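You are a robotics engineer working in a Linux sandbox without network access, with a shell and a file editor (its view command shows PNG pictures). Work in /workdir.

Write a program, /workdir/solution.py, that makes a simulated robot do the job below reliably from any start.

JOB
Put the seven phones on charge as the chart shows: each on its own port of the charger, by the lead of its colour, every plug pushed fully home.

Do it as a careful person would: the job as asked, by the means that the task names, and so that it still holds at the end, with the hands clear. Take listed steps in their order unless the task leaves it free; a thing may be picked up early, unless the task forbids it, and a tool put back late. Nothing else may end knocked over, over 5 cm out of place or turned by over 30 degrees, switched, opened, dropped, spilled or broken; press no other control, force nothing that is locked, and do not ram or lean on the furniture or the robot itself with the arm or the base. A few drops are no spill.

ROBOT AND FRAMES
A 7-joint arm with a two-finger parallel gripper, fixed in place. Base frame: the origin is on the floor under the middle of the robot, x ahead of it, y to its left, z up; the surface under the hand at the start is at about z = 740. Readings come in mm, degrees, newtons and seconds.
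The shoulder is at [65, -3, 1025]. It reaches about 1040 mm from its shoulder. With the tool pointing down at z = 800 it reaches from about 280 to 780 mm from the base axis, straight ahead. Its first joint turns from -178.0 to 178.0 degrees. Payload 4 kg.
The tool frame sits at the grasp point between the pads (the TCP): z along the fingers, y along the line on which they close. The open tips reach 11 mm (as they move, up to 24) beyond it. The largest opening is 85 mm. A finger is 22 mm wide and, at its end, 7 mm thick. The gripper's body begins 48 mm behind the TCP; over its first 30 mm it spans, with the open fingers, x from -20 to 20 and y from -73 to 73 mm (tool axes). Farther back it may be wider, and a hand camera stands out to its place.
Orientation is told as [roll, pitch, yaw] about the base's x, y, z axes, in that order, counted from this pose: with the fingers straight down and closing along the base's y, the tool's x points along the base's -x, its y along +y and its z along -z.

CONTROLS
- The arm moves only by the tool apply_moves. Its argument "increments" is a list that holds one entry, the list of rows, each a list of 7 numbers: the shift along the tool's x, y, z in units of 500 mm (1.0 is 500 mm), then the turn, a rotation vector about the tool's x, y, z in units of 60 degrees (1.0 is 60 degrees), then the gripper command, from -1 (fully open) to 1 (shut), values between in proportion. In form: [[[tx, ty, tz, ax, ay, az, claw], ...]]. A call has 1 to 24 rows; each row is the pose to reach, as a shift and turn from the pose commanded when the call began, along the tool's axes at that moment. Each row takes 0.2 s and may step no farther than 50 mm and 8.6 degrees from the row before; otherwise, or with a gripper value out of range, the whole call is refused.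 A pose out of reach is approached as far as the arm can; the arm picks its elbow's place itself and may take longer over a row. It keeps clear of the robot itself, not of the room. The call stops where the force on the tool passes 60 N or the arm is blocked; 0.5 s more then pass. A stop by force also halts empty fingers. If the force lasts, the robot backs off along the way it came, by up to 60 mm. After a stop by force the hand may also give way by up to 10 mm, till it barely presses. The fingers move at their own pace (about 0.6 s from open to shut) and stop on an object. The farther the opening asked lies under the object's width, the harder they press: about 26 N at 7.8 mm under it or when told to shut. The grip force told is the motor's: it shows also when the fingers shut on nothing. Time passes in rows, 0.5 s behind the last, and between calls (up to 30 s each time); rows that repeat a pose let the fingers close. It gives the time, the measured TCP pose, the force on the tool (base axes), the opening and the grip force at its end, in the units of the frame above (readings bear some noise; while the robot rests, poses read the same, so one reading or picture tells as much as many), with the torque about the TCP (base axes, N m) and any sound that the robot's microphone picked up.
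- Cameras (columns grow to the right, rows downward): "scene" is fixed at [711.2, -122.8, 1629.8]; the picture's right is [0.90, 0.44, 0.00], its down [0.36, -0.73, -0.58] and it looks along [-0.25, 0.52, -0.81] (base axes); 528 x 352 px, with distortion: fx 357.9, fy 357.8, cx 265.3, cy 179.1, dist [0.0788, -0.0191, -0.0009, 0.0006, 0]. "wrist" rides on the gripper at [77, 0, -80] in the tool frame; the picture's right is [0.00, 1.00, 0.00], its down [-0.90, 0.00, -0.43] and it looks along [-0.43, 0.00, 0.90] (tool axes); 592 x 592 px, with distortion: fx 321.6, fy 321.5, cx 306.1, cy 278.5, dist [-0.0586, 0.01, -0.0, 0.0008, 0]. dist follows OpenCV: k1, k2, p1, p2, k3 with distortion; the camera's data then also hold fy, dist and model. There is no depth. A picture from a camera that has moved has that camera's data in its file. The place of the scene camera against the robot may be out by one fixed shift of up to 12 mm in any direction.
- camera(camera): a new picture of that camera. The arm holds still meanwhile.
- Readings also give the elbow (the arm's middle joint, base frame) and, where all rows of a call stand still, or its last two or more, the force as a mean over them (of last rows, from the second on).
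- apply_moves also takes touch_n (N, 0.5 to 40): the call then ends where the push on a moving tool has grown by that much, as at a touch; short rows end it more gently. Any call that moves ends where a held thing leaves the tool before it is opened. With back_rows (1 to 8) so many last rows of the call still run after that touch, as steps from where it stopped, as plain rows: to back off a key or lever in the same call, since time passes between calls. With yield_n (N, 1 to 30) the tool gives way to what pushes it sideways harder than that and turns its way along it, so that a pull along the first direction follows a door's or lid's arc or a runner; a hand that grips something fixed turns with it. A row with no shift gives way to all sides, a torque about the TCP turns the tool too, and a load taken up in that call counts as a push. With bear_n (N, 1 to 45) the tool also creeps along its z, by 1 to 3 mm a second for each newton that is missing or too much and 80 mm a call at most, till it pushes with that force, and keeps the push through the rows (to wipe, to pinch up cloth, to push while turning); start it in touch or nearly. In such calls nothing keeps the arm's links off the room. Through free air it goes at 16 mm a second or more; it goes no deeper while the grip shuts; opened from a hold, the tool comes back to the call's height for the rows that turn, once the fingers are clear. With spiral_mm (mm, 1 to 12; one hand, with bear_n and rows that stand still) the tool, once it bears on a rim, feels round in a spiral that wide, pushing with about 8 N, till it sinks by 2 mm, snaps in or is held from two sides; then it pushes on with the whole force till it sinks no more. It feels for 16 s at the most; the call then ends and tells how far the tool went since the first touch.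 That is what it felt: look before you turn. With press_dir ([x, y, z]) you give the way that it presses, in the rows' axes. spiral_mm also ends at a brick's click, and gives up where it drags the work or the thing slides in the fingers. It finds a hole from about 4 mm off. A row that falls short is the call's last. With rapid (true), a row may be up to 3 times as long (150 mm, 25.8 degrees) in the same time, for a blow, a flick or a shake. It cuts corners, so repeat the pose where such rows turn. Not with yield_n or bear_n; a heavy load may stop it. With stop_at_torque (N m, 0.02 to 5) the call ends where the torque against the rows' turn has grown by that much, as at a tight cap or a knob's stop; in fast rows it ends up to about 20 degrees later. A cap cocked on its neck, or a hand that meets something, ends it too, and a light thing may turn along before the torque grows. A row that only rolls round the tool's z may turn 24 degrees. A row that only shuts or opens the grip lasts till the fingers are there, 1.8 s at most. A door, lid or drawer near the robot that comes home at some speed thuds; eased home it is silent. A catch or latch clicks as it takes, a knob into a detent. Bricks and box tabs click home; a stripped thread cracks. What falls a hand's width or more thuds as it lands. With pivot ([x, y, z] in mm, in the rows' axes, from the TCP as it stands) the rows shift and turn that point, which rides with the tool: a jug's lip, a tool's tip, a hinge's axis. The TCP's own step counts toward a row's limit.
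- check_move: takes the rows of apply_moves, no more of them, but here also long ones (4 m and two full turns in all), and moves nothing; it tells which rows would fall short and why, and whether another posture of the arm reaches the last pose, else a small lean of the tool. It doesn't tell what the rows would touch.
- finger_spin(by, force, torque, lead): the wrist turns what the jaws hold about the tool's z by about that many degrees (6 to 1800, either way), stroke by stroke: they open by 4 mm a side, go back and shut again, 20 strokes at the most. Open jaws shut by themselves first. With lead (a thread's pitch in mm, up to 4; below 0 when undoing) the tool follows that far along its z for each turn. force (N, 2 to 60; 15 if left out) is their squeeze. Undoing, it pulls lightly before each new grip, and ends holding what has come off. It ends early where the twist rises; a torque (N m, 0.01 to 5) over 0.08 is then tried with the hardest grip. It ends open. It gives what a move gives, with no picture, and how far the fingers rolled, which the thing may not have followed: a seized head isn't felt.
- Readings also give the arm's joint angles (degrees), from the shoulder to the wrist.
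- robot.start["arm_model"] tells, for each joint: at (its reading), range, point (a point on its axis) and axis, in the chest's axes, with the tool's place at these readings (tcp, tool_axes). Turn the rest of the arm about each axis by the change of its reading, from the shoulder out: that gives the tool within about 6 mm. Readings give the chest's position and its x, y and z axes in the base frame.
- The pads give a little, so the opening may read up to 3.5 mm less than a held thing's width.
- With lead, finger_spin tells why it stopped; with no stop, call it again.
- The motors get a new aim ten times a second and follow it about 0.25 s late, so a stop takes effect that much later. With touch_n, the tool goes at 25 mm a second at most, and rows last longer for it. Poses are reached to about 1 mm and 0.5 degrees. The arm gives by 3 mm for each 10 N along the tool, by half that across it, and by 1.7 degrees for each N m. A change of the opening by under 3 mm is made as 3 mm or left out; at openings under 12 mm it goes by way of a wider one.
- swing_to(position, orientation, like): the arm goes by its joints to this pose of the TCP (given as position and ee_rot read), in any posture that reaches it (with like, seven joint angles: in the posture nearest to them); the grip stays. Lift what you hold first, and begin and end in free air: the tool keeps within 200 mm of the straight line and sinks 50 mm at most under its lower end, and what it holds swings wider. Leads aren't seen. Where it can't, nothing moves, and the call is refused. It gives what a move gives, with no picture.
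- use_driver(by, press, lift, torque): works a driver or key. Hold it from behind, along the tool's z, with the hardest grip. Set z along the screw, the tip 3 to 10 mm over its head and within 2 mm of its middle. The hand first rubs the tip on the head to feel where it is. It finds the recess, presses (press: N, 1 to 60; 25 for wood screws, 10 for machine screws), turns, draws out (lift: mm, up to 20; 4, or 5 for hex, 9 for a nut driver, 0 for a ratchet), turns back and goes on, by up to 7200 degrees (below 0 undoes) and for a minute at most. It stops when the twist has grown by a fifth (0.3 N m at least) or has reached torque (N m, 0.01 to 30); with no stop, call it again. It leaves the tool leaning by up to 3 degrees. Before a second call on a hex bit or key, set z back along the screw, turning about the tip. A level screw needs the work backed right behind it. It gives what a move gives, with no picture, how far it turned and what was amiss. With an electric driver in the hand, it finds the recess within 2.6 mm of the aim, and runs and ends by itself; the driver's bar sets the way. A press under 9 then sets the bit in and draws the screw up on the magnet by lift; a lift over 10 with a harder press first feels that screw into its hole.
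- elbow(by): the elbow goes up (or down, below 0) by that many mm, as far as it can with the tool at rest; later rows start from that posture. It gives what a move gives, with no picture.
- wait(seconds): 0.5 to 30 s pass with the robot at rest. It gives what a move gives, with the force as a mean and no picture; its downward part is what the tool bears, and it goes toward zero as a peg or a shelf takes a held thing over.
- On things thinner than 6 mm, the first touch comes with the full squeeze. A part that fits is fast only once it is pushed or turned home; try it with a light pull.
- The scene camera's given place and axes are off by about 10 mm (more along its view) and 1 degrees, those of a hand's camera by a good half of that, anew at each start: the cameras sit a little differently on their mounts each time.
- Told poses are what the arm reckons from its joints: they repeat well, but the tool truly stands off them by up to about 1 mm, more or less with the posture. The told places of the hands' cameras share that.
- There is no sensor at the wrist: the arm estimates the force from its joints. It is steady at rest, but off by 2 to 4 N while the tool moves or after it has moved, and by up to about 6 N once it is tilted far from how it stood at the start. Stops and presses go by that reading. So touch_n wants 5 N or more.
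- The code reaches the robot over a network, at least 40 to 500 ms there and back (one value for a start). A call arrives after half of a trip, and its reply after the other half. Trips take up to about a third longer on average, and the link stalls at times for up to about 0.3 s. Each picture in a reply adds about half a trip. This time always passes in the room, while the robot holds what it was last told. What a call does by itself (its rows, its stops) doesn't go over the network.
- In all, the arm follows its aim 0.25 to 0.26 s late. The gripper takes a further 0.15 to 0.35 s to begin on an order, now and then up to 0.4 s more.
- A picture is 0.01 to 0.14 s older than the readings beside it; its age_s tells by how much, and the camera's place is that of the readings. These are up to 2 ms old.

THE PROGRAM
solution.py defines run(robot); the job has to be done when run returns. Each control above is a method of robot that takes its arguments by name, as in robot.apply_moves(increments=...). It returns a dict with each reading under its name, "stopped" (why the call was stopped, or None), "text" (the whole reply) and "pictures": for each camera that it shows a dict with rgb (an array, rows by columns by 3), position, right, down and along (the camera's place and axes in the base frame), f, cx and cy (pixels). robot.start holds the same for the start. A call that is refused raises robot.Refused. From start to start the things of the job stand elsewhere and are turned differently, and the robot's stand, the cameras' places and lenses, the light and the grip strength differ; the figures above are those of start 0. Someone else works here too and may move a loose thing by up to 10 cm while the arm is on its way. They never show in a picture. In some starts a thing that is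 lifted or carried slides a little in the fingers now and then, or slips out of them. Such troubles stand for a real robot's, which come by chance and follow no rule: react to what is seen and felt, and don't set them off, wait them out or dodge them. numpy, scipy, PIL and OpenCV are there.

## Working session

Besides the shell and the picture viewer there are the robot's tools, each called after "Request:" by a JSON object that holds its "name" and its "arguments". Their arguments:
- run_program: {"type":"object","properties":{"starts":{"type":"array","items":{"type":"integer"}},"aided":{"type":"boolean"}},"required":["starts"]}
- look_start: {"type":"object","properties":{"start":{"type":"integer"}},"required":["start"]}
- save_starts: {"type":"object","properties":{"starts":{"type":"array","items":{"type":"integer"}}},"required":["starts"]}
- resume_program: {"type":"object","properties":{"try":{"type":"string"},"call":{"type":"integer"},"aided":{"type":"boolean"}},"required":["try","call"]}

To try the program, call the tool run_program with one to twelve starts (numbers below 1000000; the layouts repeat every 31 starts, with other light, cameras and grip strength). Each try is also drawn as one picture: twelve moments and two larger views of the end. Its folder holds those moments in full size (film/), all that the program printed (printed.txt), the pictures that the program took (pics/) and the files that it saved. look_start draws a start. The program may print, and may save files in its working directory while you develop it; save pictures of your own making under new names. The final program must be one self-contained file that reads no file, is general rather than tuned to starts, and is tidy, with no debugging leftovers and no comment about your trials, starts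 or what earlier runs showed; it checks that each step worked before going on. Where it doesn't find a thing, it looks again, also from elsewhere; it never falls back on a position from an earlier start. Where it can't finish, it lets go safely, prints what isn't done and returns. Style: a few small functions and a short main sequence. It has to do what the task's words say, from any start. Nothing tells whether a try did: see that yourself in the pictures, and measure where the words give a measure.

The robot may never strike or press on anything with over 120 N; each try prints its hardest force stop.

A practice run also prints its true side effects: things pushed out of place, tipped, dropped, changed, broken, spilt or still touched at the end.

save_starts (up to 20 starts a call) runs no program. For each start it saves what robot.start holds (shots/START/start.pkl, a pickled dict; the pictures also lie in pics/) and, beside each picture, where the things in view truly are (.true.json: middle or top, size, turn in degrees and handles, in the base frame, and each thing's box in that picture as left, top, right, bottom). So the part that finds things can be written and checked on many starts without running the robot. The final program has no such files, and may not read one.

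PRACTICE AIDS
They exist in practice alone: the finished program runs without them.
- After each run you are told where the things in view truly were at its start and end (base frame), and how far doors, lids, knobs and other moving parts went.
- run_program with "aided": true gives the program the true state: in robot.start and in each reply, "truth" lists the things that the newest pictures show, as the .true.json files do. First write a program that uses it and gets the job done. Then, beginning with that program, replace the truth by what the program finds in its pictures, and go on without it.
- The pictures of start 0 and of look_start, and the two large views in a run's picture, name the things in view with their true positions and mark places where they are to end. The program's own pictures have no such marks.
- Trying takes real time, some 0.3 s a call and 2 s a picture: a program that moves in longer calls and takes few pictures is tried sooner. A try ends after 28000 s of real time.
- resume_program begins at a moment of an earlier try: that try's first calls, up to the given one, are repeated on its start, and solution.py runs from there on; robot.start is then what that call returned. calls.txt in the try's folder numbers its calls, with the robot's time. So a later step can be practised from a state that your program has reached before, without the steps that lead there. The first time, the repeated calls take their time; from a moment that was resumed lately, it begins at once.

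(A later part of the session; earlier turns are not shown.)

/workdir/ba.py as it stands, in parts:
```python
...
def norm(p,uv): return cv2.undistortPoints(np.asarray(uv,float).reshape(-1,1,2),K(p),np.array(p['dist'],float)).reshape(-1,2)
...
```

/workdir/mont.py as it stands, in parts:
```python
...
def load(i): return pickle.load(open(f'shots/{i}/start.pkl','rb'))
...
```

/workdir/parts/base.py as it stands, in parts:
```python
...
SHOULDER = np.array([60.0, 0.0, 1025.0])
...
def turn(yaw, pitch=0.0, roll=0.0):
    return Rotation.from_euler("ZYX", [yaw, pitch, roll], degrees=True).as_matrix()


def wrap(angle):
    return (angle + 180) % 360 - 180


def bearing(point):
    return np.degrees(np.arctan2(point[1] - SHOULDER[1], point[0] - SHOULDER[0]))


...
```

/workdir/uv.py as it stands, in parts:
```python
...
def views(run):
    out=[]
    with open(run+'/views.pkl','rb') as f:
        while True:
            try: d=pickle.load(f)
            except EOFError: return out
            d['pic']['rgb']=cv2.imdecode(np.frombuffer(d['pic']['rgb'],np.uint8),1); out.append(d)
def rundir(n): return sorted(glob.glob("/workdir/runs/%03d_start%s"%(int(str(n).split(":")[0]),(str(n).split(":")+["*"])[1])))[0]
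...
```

View /workdir/v/a.png

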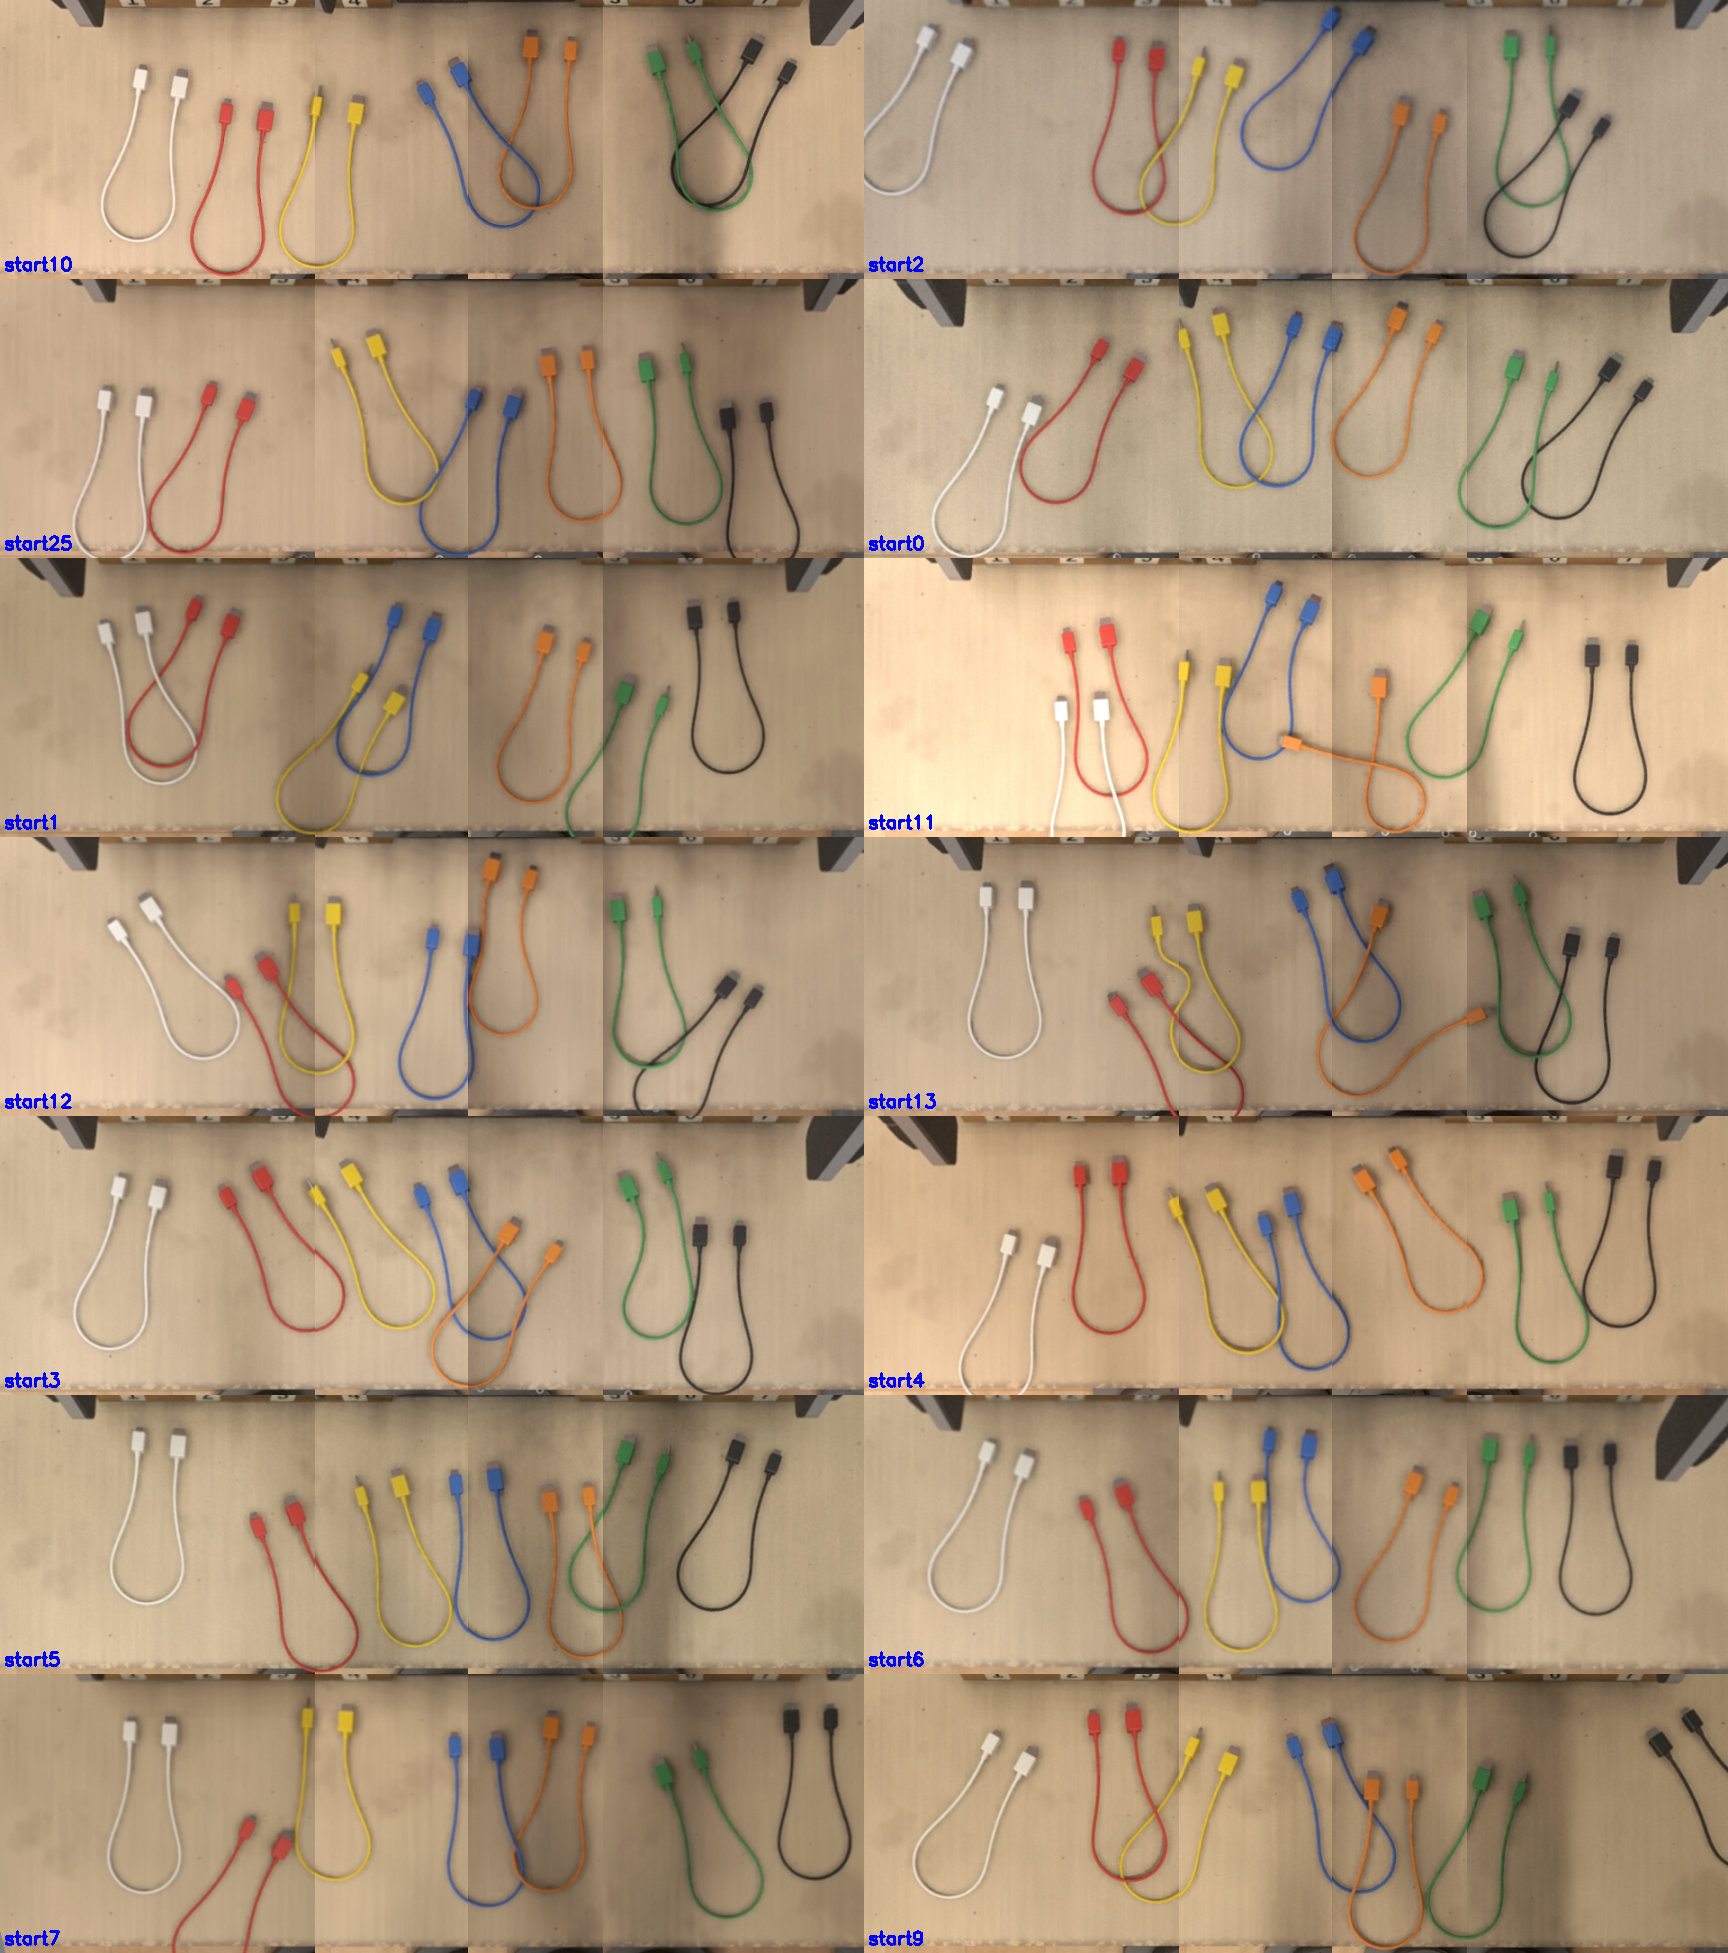

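```bash
cd /workdir && cat mont.py | head -30; python - <<'E'
import json,glob
f=glob.glob('shots/5/pics/*scene*.true.json')[0]
d=json.load(open(f)); print(str(d)[:2500])
E
python - <<'E'
from uv import *
for r in ('11:5','11:10'):
    V=views(rundir(r)); print([(v['k'],v['tag'][-14:]) for v in V])
E
```

```text
import pickle,sys,cv2,numpy as np
def load(i): return pickle.load(open(f'shots/{i}/start.pkl','rb'))
if __name__=='__main__':
    s=load(0)
    cv2.imwrite('v/s0.png',cv2.resize(s['pictures']['scene']['rgb'][:,:,::-1],None,fx=3,fy=3,interpolation=cv2.INTER_CUBIC))
    cv2.imwrite('v/w0.png',cv2.resize(s['pictures']['wrist']['rgb'][:,:,::-1],None,fx=2,fy=2,interpolation=cv2.INTER_CUBIC))
    for k in range(3):
        ims=[load(i)['pictures']['scene']['rgb'][:,:,::-1] for i in range(k*12,min(33,k*12+12))]
        ims=[cv2.putText(im.copy(),str(k*12+j),(5,25),0,0.8,(0,255,255),2) for j,im in enumerate(ims)]
        while len(ims)<12: ims.append(ims[0]*0)
        cv2.imwrite(f'v/m{k}.png',np.vstack([np.hstack(ims[r*3:r*3+3]) for r in range(4)]))
{'time_s': 0.0, 'things': [{'name': 'white phone lead', 'centre': [86.0, 672.0, 742.0], 'corners': [[167.0, 710.0, 744.0], [141.0, 745.0, 744.0], [22.0, 659.0, 742.0], [55.0, 612.0, 742.0]], 'top_z': 744.0, 'box': [220, 299, 295, 345]}, {'name': 'wide white plug', 'centre': [181.0, 721.0, 744.0], 'size': [16.0, 9.0, 40.0], 'yaw': -51.0, 'tilt': 90, 'foot_top_z': [740.0, 749.0], 'box': [211, 293, 229, 303]}, {'name': 'small white plug', 'centre': [153.0, 755.0, 744.0], 'size': [14.0, 9.0, 36.0], 'yaw': -51.0, 'tilt': 90, 'foot_top_z': [740.0, 749.0], 'box': [205, 312, 221, 321]}, {'name': 'red phone lead', 'centre': [157.0, 490.0, 742.0], 'corners': [[156.0, 423.0, 742.0], [213.0, 560.0, 744.0], [174.0, 580.0, 744.0], [107.0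, 446.0, 742.0]], 'top_z': 744.0, 'box': [271, 238, 336, 269]}, {'name': 'wide red plug', 'centre': [220.0, 577.0, 744.0], 'size': [16.0, 9.0, 40.0], 'yaw': -24.0, 'tilt': 90, 'foot_top_z': [740.0, 749.0], 'box': [255, 249, 271, 257]}, {'name': 'small red plug', 'centre': [180.0, 595.0, 744.0], 'size': [14.0, 9.0, 36.0], 'yaw': -24.0, 'tilt': 90, 'foot_top_z': [740.0, 749.0], 'box': [259, 266, 273, 273]}, {'name': 'yellow phone lead', 'centre': [254.0, 435.0, 742.0], 'corners': [[247.0, 368.0, 742.0], [316.0, 500.0, 744.0], [278.0, 523.0, 744.0], [199.0, 400.0, 742.0]], 'top_z': 744.0, 'box': [268, 204, 328, 230]}, {'name': 'wide yellow plug', 'centre': [324.0, 516.0, 744.0], 'size': [16.0, 9.0, 40.0], 'yaw': -29.0, 'tilt': 90, 'foot_top_z': [740.0, 749.0], 'box': [252, 210, 268, 216]}, {'name': 'round yellow plug', 'centre': [287.0, 540.0, 744.0], 'size': [11.0, 9.0, 43.0], 'yaw': -29.0, 'tilt': 90, 'foot_top_z': [740.0, 749.0], 'box': [252, 224, 269, 229]}, {'name': 'blue phone lead', 'centre': [323.0, 376.0, 742.0], 'corners': [[307.0, 311.0, 742.0], [393.0, 432.0, 744.0], [359.0, 460.0, 744.0], [264.0, 345.0, 742.0]], 'top_z': 744.0, 'box': [271, 180, 328, 203]}, {'name': 'wide blue plug', 'centre': [404.0, 446.0, 744.0], 'size': [16.0, 9.0, 40.0], 'yaw': -37.0, 'tilt': 90, 'foot_top_z': [740.0, 749.0], 'box': [258, 180, 272, 186]}, {'name': 'small blue plug', 'centre': [369.0, 473.0, 744.0], 'size': [14.0, 9.0, 36.0], 'yaw': -37.0, 'tilt': 90, 'foot_top_z': [740.0, 749.0], 'box': [258, 192, 271, 198]}, {'name': 'orange phone lead', 'centre': [383.0, 289.0, 743.0], 'corners': [[368.0, 224.0, 742.0], [454.0, 346.0, 746.0], [418.0, 371.0, 744.0], [324.0, 256.0, 742.0]], 'top_z': 746.0, 'box': [284, 156, 338, 177]}, {'name': 'wide orang
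[(0, 'find_station'), (1, 'tation/look_at'), (2, 'tation/look_at'), (3, 'tation/look_at'), (4, 'tation/look_at'), (5, 'k_down/look_at'), (6, 'k_down/look_at'), (7, 'k_down/look_at'), (8, 'k_down/look_at'), (9, 'hover'), (10, 'insert'), (11, 'insert'), (12, 'hover'), (13, 'hover'), (14, 'insert'), (15, 'insert'), (16, 'hover'), (17, 'insert'), (18, 'insert'), (19, 'hover'), (20, 'hover'), (21, 'insert'), (22, 'insert'), (23, 'hover'), (24, 'insert'), (25, 'insert'), (26, 'hover'), (27, 'hover'), (28, 'insert'), (29, 'insert'), (30, 'hover'), (31, 'hover'), (32, 'insert'), (33, 'insert'), (34, 'hover'), (35, 'insert'), (36, 'insert'), (37, 'hover'), (38, 'hover'), (39, 'hover'), (40, 'insert'), (41, 'insert'), (42, 'hover'), (43, 'insert'), (44, 'insert'), (45, 'hover'), (46, 'insert'), (47, 'insert'), (48, 'k_down/look_at'), (49, 'k_down/look_at'), (50, 'k_down/look_at')]
[(0, 'find_station'), (1, 'tation/look_at'), (2, 'tation/look_at'), (3, 'tation/look_at'), (4, 'tation/look_at'), (5, 'k_down/look_at'), (6, 'k_down/look_at'), (7, 'k_down/look_at'), (8, 'k_down/look_at'), (9, 'find_station'), (10, 'tation/look_at'), (11, 'tation/look_at'), (12, 'tation/look_at'), (13, 'tation/look_at'), (14, 'k_down/look_at'), (15, 'k_down/look_at'), (16, 'k_down/look_at'), (17, 'k_down/look_at'), (18, 'find_station'), (19, 'tation/look_at'), (20, 'tation/look_at'), (21, 'tation/look_at'), (22, 'tation/look_at'), (23, 'k_down/look_at'), (24, 'k_down/look_at'), (25, 'k_down/look_at'), (26, 'k_down/look_at'), (27, 'hover'), (28, 'insert'), (29, 'insert'), (30, 'hover'), (31, 'hover'), (32, 'insert'), (33, 'insert'), (34, 'hover'), (35, 'hover'), (36, 'insert'), (37, 'insert'), (38, 'hover'), (39, 'hover'), (40, 'insert'), (41, 'insert'), (42, 'hover'), (43, 'insert'), (44, 'insert'), (45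, 'hover'), (46, 'hover'), (47, 'insert'), (48, 'insert'), (49, 'hover'), (50, 'insert'), (51, 'insert'), (52, 'hover'), (53, 'insert'), (54, 'insert'), (55, 'hover'), (56, 'insert'), (57, 'insert'), (58, 'hover'), (59, 'hover'), (60, 'insert'), (61, 'insert'), (62, 'hover'), (63, 'insert'), (64, 'insert'), (65, 'hover'), (66, 'hover'), (67, 'insert'), (68, 'insert'), (69, 'hover'), (70, 'insert'), (71, 'insert'), (72, 'k_down/look_at'), (73, 'k_down/look_at'), (74, 'k_down/look_at')]
```

```bash
cd /workdir && cat > t10.py <<'E'
import json,glob
exec(open('parts/base.py').read())
for i in range(31):
    T={}
    for f in glob.glob(f'shots/{i}/pics/*.true.json'):
        for t in json.load(open(f))['things']: T[t['name']]=t
    if i==0: print([ (n,t.get('size'),t.get('yaw')) for n,t in T.items() if 'plug' not in n and 'lead' not in n])
    ch=[t for n,t in T.items() if 'charger' in n][0]
    yaw=(ch['yaw']+30)%90-30
    c=np.array(ch['centre']); o=c-turn(yaw)@[102.5,0,0]
    L=lambda p:((np.array(p)-o)@turn(yaw))[:2].round()
    s=L(SHOULDER)
    w=[T.get(n) for n in('small white plug','wide white plug','wide black plug','small black plug')]
    print(i,yaw,'sh',s,'bay1',int(np.linalg.norm(s-[-10,391])),'bay7',int(np.linalg.norm(s-[-10,-309])),'lane',int(np.linalg.norm(s-[-55,350])),[(L(t['centre']).tolist(),int(np.linalg.norm(L(t['centre'])-s))) if t else None for t in w])
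E
python t10.py; python uv.py 11:5 "[48,49,50]" "S=1,cols=3"
```

```text
[]Traceback (most recent call last):
  File "/workdir/t10.py", line 8, in <module>
    ch=[t for n,t in T.items() if 'charger' in n][0]
       ~~~~~~~~~~~~~~~~~~~~~~~~~~~~~~~~~~~~~~~~~~^^^
IndexError: list index out of range
```

View /workdir/v/a.png

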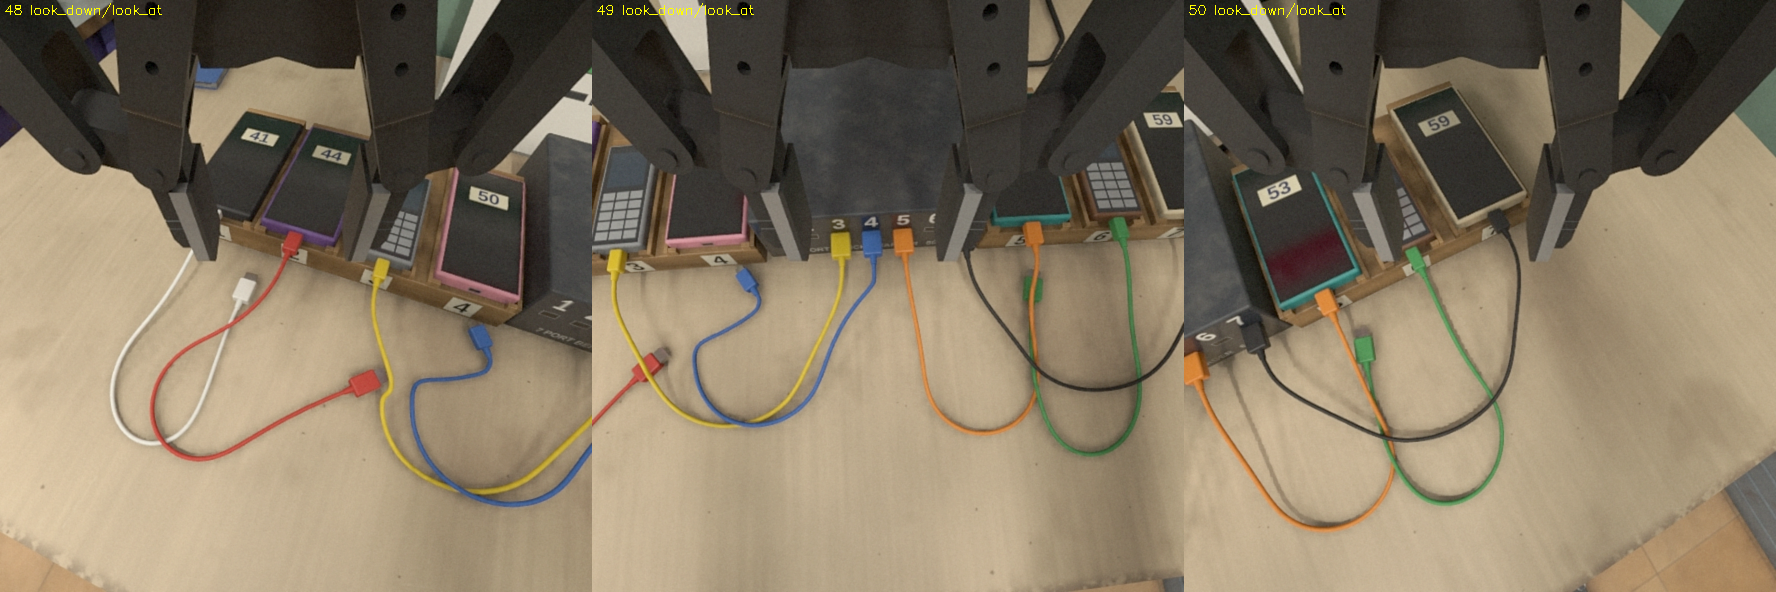

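```bash
cd /workdir && cat > t10.py <<'E'
import json,glob,pickle
exec(open('parts/base.py').read())
for r in sorted(glob.glob('runs/009*')+glob.glob('runs/010*')):
    m,pose=pickle.load(open(r+'/mount.pkl','rb'))
    s=((SHOULDER-[*pose[:2],0])@turn(pose[2]))[:2].round()
    print(r[9:],pose.round(),'sh',s,'bay1',int(np.linalg.norm(s-[-10,391])),'bay7',int(np.linalg.norm(s-[-10,-309])),'port1',int(np.linalg.norm(s-[-10,81])),'lane',int(np.linalg.norm(s-[-55,350])),'near',int(np.linalg.norm(s-[-200,0])))
for i in range(31):
    T={}
    for f in glob.glob(f'shots/{i}/pics/*.true.json'):
        for t in json.load(open(f))['things']: T[t['name']]=t
    P={n:(int(np.linalg.norm((t['centre']-SHOULDER)[:2])),int(wrap(t['yaw']+90-bearing(t['centre'])))) for n,t in T.items() if 'plug' in n}
    print(i,len(P),{n[:-5]:v for n,v in P.items() if v[0]>700 or v[0]<470})
E
python t10.py
```

```text
start10 [644. 140.   0.] sh [-584. -140.] bay1 781 bay7 598 port1 615 lane 721 near 408
start2 [394. 520.  45.] sh [-604. -132.] bay1 791 bay7 619 port1 631 lane 730 near 425
start25 [427. 554.  45.] sh [-652. -129.] bay1 826 bay7 666 port1 675 lane 765 near 470
start0 [534. 450.  45.] sh [-653.   17.] bay1 743 bay7 720 port1 646 lane 684 near 453
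start1 [429. 414.  45.] sh [-554.  -32.] bay1 689 bay7 610 port1 555 lane 628 near 355
start11 [463. 519.  45.] sh [-652.  -81.] bay1 796 bay7 681 port1 662 lane 736 near 459
start12 [498. 484.  45.] sh [-652.  -32.] bay1 768 bay7 699 port1 651 lane 708 near 453
start13 [427. 484.  45.] sh [-601.  -84.] bay1 758 bay7 632 port1 613 lane 697 near 409
start3 [498. 412.  45.] sh [-601.   18.] bay1 698 bay7 675 port1 594 lane 639 near 401
start4 [461. 378.  45.] sh [-551.   17.] bay1 657 bay7 631 port1 544 lane 597 near 351
start5 [462. 520.  45.] sh [-652.  -83.] bay1 798 bay7 680 port1 662 lane 737 near 459
start6 [462. 449.  45.] sh [-602.  -32.] bay1 727 bay7 653 port1 602 lane 667 near 403
start7 [695.  90.   0.] sh [-635.  -90.] bay1 788 bay7 662 port1 647 lane 728 near 444Traceback (most recent call last):
  File "/workdir/t10.py", line 4, in <module>
    m,pose=pickle.load(open(r+'/mount.pkl','rb'))
                       ~~~~^^^^^^^^^^^^^^^^^^^^^
FileNotFoundError: [Errno 2] No such file or directory: 'runs/010_start8/mount.pkl'
```

```bash
cd /workdir && sed -i "s/^    m,pose=pickle/    if r.endswith('start8'): continue\n    m,pose=pickle/" t10.py && python t10.py | tail -32
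```

```text
start9 [392. 520.  45.] sh [-603. -131.] bay1 790 bay7 619 port1 629 lane 729 near 423
0 10 {}
1 10 {'wide yellow': (414, -49), 'round yellow': (451, -54), 'wide orange': (460, -11), 'small orange': (452, -5)}
2 10 {'wide white': (781, -72), 'small white': (823, -73), 'small orange': (466, -18)}
3 10 {'small orange': (458, -21)}
4 10 {'wide blue': (457, 9), 'small blue': (436, 5)}
5 10 {'wide white': (731, -41), 'small white': (760, -43)}
6 10 {}
7 10 {'wide white': (718, -40), 'small white': (748, -43)}
8 10 {'small white': (701, -52)}
9 10 {'wide white': (704, -73), 'small white': (747, -74)}
10 10 {'small white': (721, -57)}
11 10 {}
12 10 {'small white': (702, -4)}
13 10 {'small white': (722, -43), 'small orange': (407, -57)}
14 10 {}
15 10 {'small white': (712, -30)}
16 10 {'small orange': (443, 26)}
17 10 {'small white': (714, -71)}
18 10 {'wide white': (756, -51), 'small white': (792, -53)}
19 10 {'wide blue': (461, -19)}
20 10 {'wide white': (764, -78), 'small white': (808, -78), 'wide orange': (467, -4), 'small orange': (466, 0)}
21 10 {'wide yellow': (453, -18)}
22 10 {'wide blue': (416, -39), 'small blue': (444, -43), 'wide orange': (459, 27)}
23 10 {'wide white': (705, -71), 'small white': (747, -72), 'small red': (701, -20)}
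24 10 {'wide white': (775, -53), 'small white': (811, -54)}
25 10 {'wide white': (723, -53), 'small white': (758, -55)}
26 10 {'small white': (710, -22)}
27 10 {'wide blue': (444, 8), 'small blue': (428, 8)}
28 10 {}
29 10 {'small white': (719, -41)}
30 10 {'small white': (705, -41), 'wide yellow': (465, -22)}
```

```bash
cd /workdir && python - <<'E'
from mont import load
s=load(0); 
for k,v in s['arm_model'].items(): print(k,v)
E
grep -n "white small" -A22 runs/011_start5/moves.txt | cut -c1-230; cat t9.py | head -40; grep -l check_move runs/*/solution.py
```

```text
at [57.8, 13.44, -3.09, 83.28, 0.69, 83.27, 119.17]
range [[-175.0, 175.0], [-126.0, 126.0], [-175.0, 175.0], [2.0, 145.0], [-175.0, 175.0], [-117.0, 117.0], [-175.0, 175.0]]
point [[60.0, 0.0, -128.4], [64.5, -2.9, 0.0], [96.0, 35.1, 204.6], [116.5, 79.6, 409.3], [211.6, 263.5, 385.1], [262.7, 355.5, 372.7], [262.5, 355.7, 205.2]]
axis [[0.0, 0.0, 1.0], [-0.8462, 0.5329, 0.0], [-0.1239, -0.1967, -0.9726], [-0.8729, 0.4878, 0.0125], [-0.4833, -0.8677, 0.1167], [-0.8736, 0.4866, 0.0005], [0.0002, -0.0007, 1.0]]
slides [False, False, False, False, False, False, False]
tcp [262.5, 355.8, 63.2]
tool_axes [[-1.0, -0.0008, 0.0002], [-0.0008, 1.0, 0.0007], [-0.0002, 0.0007, -1.0]]
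355:# white small [('small', array([-57.  , 341.35]), -5, np.float32(1.15), np.float32(-0.11)), ('small', array([-52.35, 385.65]), -6, np.float32(1.12), np.float32(-0.32))] [ 37. -20.   0.]
356-263 t373.5 n3 [146.1, 750.1, 786.8] [-0.1, -20.1, 38.7] F[1.2, -1.4, -0.3] T[0.14, 0.14, -0.11] w22.4 g0.1 J[83.9, 69.0, -19.1, 42.0, 38.3, 61.8, 113.5] [] {}
357-264 t375.1 n5 [146.5, 749.4, 766.6] [-0.1, -20.0, 38.7] F[0.7, -1.2, 2.6] T[0.01, 0.35, -0.02] w22.4 g0.3 J[83.9, 70.4, -18.7, 42.7, 38.7, 59.9, 112.6] [] {'touch_n': 8}
358-265 t375.9 n1 [144.8, 749.9, 766.8] [-0.1, -20.0, 39.1] F[0.5, -1.2, 1.4] T[-0.02, 0.26, 0.03] w22.4 g0.1 J[84.0, 70.3, -18.7, 42.9, 38.7, 59.7, 112.9] [] {}
359-266 t376.8 n1 [145.8, 748.6, 768.0] [-0.1, -20.1, 39.1] F[-0.1, -1.5, 1.0] T[0.08, 0.08, 0.07] w22.4 g0.0 J[83.8, 69.9, -18.8, 43.5, 38.8, 59.5, 112.8] [] {}
360-#  down True [ 0.43 -0.37  0.58] [-0.1, -1.5, 1.0]
361-267 t378.6 n4 [145.7, 748.6, 768.0] [0.0, -20.0, 39.1] F[-0.5, -1.5, 0.7] T[0.07, 0.04, 0.04] w13.5 g30.8 J[83.8, 70.0, -18.8, 43.5, 38.8, 59.5, 112.8] ['mean force: [-0.37, -1.51, 0.8]'] {}
362-#  shut [ 0.33 -0.37  0.58] 13.5 30.8
363-268 t380.1 n4 [145.8, 748.3, 822.8] [0.0, -20.0, 39.1] F[0.8, -3.2, -1.0] T[0.3, 0.21, -0.01] w13.5 g30.8 J[83.7, 66.3, -19.9, 41.3, 37.6, 64.9, 115.3] [] {}
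364-269 t381.1 n2 [159.9, 768.0, 822.4] [-0.2, -19.9, 44.6] F[-0.2, -2.9, -0.3] T[0.39, 0.15, 0.02] w13.5 g30.6 J[82.4, 69.2, -21.7, 35.0, 37.5, 66.1, 124.4] [] {}
365-270 t382.7 n5 [159.1, 768.3, 802.2] [-0.2, -20.0, 44.7] F[-0.2, -1.1, 3.0] T[-0.16, 0.26, -0.01] w13.5 g30.6 J[82.5, 70.4, -21.3, 36.0, 37.9, 64.0, 123.4] [] {'touch_n': 8}
366-#   before [-18.95   0.3    0.7 ] [-0.92 -0.64  3.  ] 13.5  
367-271 PIC 46 insert
368-272 t384.4 n4 [166.4, 774.3, 802.3] [-0.2, -20.0, 44.6] F[0.0, -1.7, 1.8] T[-0.05, 0.26, -0.06] w13.5 g31.0 J[82.4, 71.7, -21.5, 32.9, 37.6, 65.3, 125.1] [] {'touch_n': 8}
369-273 t385.2 n1 [166.9, 774.9, 800.7] [-0.2, -20.0, 44.7] F[1.6, -2.3, 2.3] T[0.02, 0.44, 0.04] w13.5 g30.9 J[82.4, 72.0, -21.5, 32.6, 37.6, 65.3, 125.2] [] {}
370-274 t386.1 n1 [165.2, 774.6, 801.1] [-0.2, -20.0, 44.7] F[2.5, -1.6, 1.9] T[0.03, 0.53, -0.06] w13.5 g30.6 J[82.5, 71.8, -21.4, 32.8, 37.6, 65.3, 125.0] [] {}
371-275 t386.9 n1 [166.5, 774.2, 802.9] [-0.2, -20.0, 44.6] F[2.0, -1.7, 0.3] T[0.07, 0.42, -0.08] w13.5 g30.9 J[82.3, 71.6, -21.5, 33.0, 37.6, 65.3, 125.1] [] {}
372-#   lined [-9.49 -0.46  1.63] [ 0.22 -2.62  0.3 ] 13.5  
373-276 t388.6 n5 [167.7, 777.1, 802.2] [-0.4, -19.4, 44.8] F[-2.6, -10.3, 3.1] T[0.05, 0.46, -0.12] w13.5 g30.1 J[82.6, 73.1, -21.8, 29.6, 37.1, 67.3, 126.8] [] {'touch_n': 12}
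374-#   tried [-6.59  0.75  0.93] [-9.11 -5.47  3.1 ] 13.5  
375-277 t391.3 n11 [172.0, 783.2, 800.3] [-0.9, -18.4, 45.4] F[-0.8, -3.5, 0.8] T[0.06, 0.0, -0.19] w13.5 g30.5 J[83.3, 76.2, -22.2, 21.8, 36.3, 71.7, 130.6] ['heard: snap', "stopped in row 11: the force on the tool changed by as 
376-#   pushed [ 0.76  2.04 -0.97] [-3.04 -1.92  0.8 ] 13.5 snap stopped in row 11: the force on the tool changed by as much as was asked; the commanded pose now lies on the row's line, as far along as the tool got
377-278 t392.2 n1 [172.0, 783.3, 800.3] [-0.9, -18.3, 45.4] F[-0.9, -4.3, 1.5] T[0.03, 0.01, -0.19] w13.5 g30.6 J[83.3, 76.5, -22.3, 21.2, 36.2, 72.1, 130.9] [] {}
for f in ('base','calib','plugs'): exec(open(f'parts/{f}.py').read())
from uv import *; import json,time
rows=[]
for r,i in (('runs/009_start2',1),('runs/009_start2',3),('runs/010_start7',1),('runs/010_start7',6)):
    m,pose=pickle.load(open(r+'/mount.pkl','rb')); v=[View(d['pic'],m) for d in views(r)][i]; ims=[]
    for c in COLOURS:
        sh=colour_share(v,table_colour(v,pose),c)
        for k,f in find_plugs(v,pose,c).items():
            if f[0]<0.68: continue
            S=4; P=np.array([(x,y,9) for x in np.arange(30,-30,-1/S) for y in np.arange(20,-20,-1/S)]); X=place(np.array(f[1:]),P).reshape(60*S,40*S,3)
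            a=v.sample(v.rgb,X)[:,:,::-1]; b=np.repeat((v.sample(sh,X)*255).astype(np.uint8)[...,None],3,2); L,W,_=KINDS[k]
            cv2.rectangle(b,(int((20-W/2)*S),int((30-L/2)*S)),(int((20+W/2)*S),int((30+L/2)*S)),(0,0,255))
            ims.append(cv2.putText(np.vstack([a,b]),f'{k} {f[0]:.2f}',(2,12),0,.45,(255,0,0)))
    rows+=ims[:6]
tile(rows[:20],10)
runs/009_start10/solution.py
runs/009_start2/solution.py
runs/009_start25/solution.py
```

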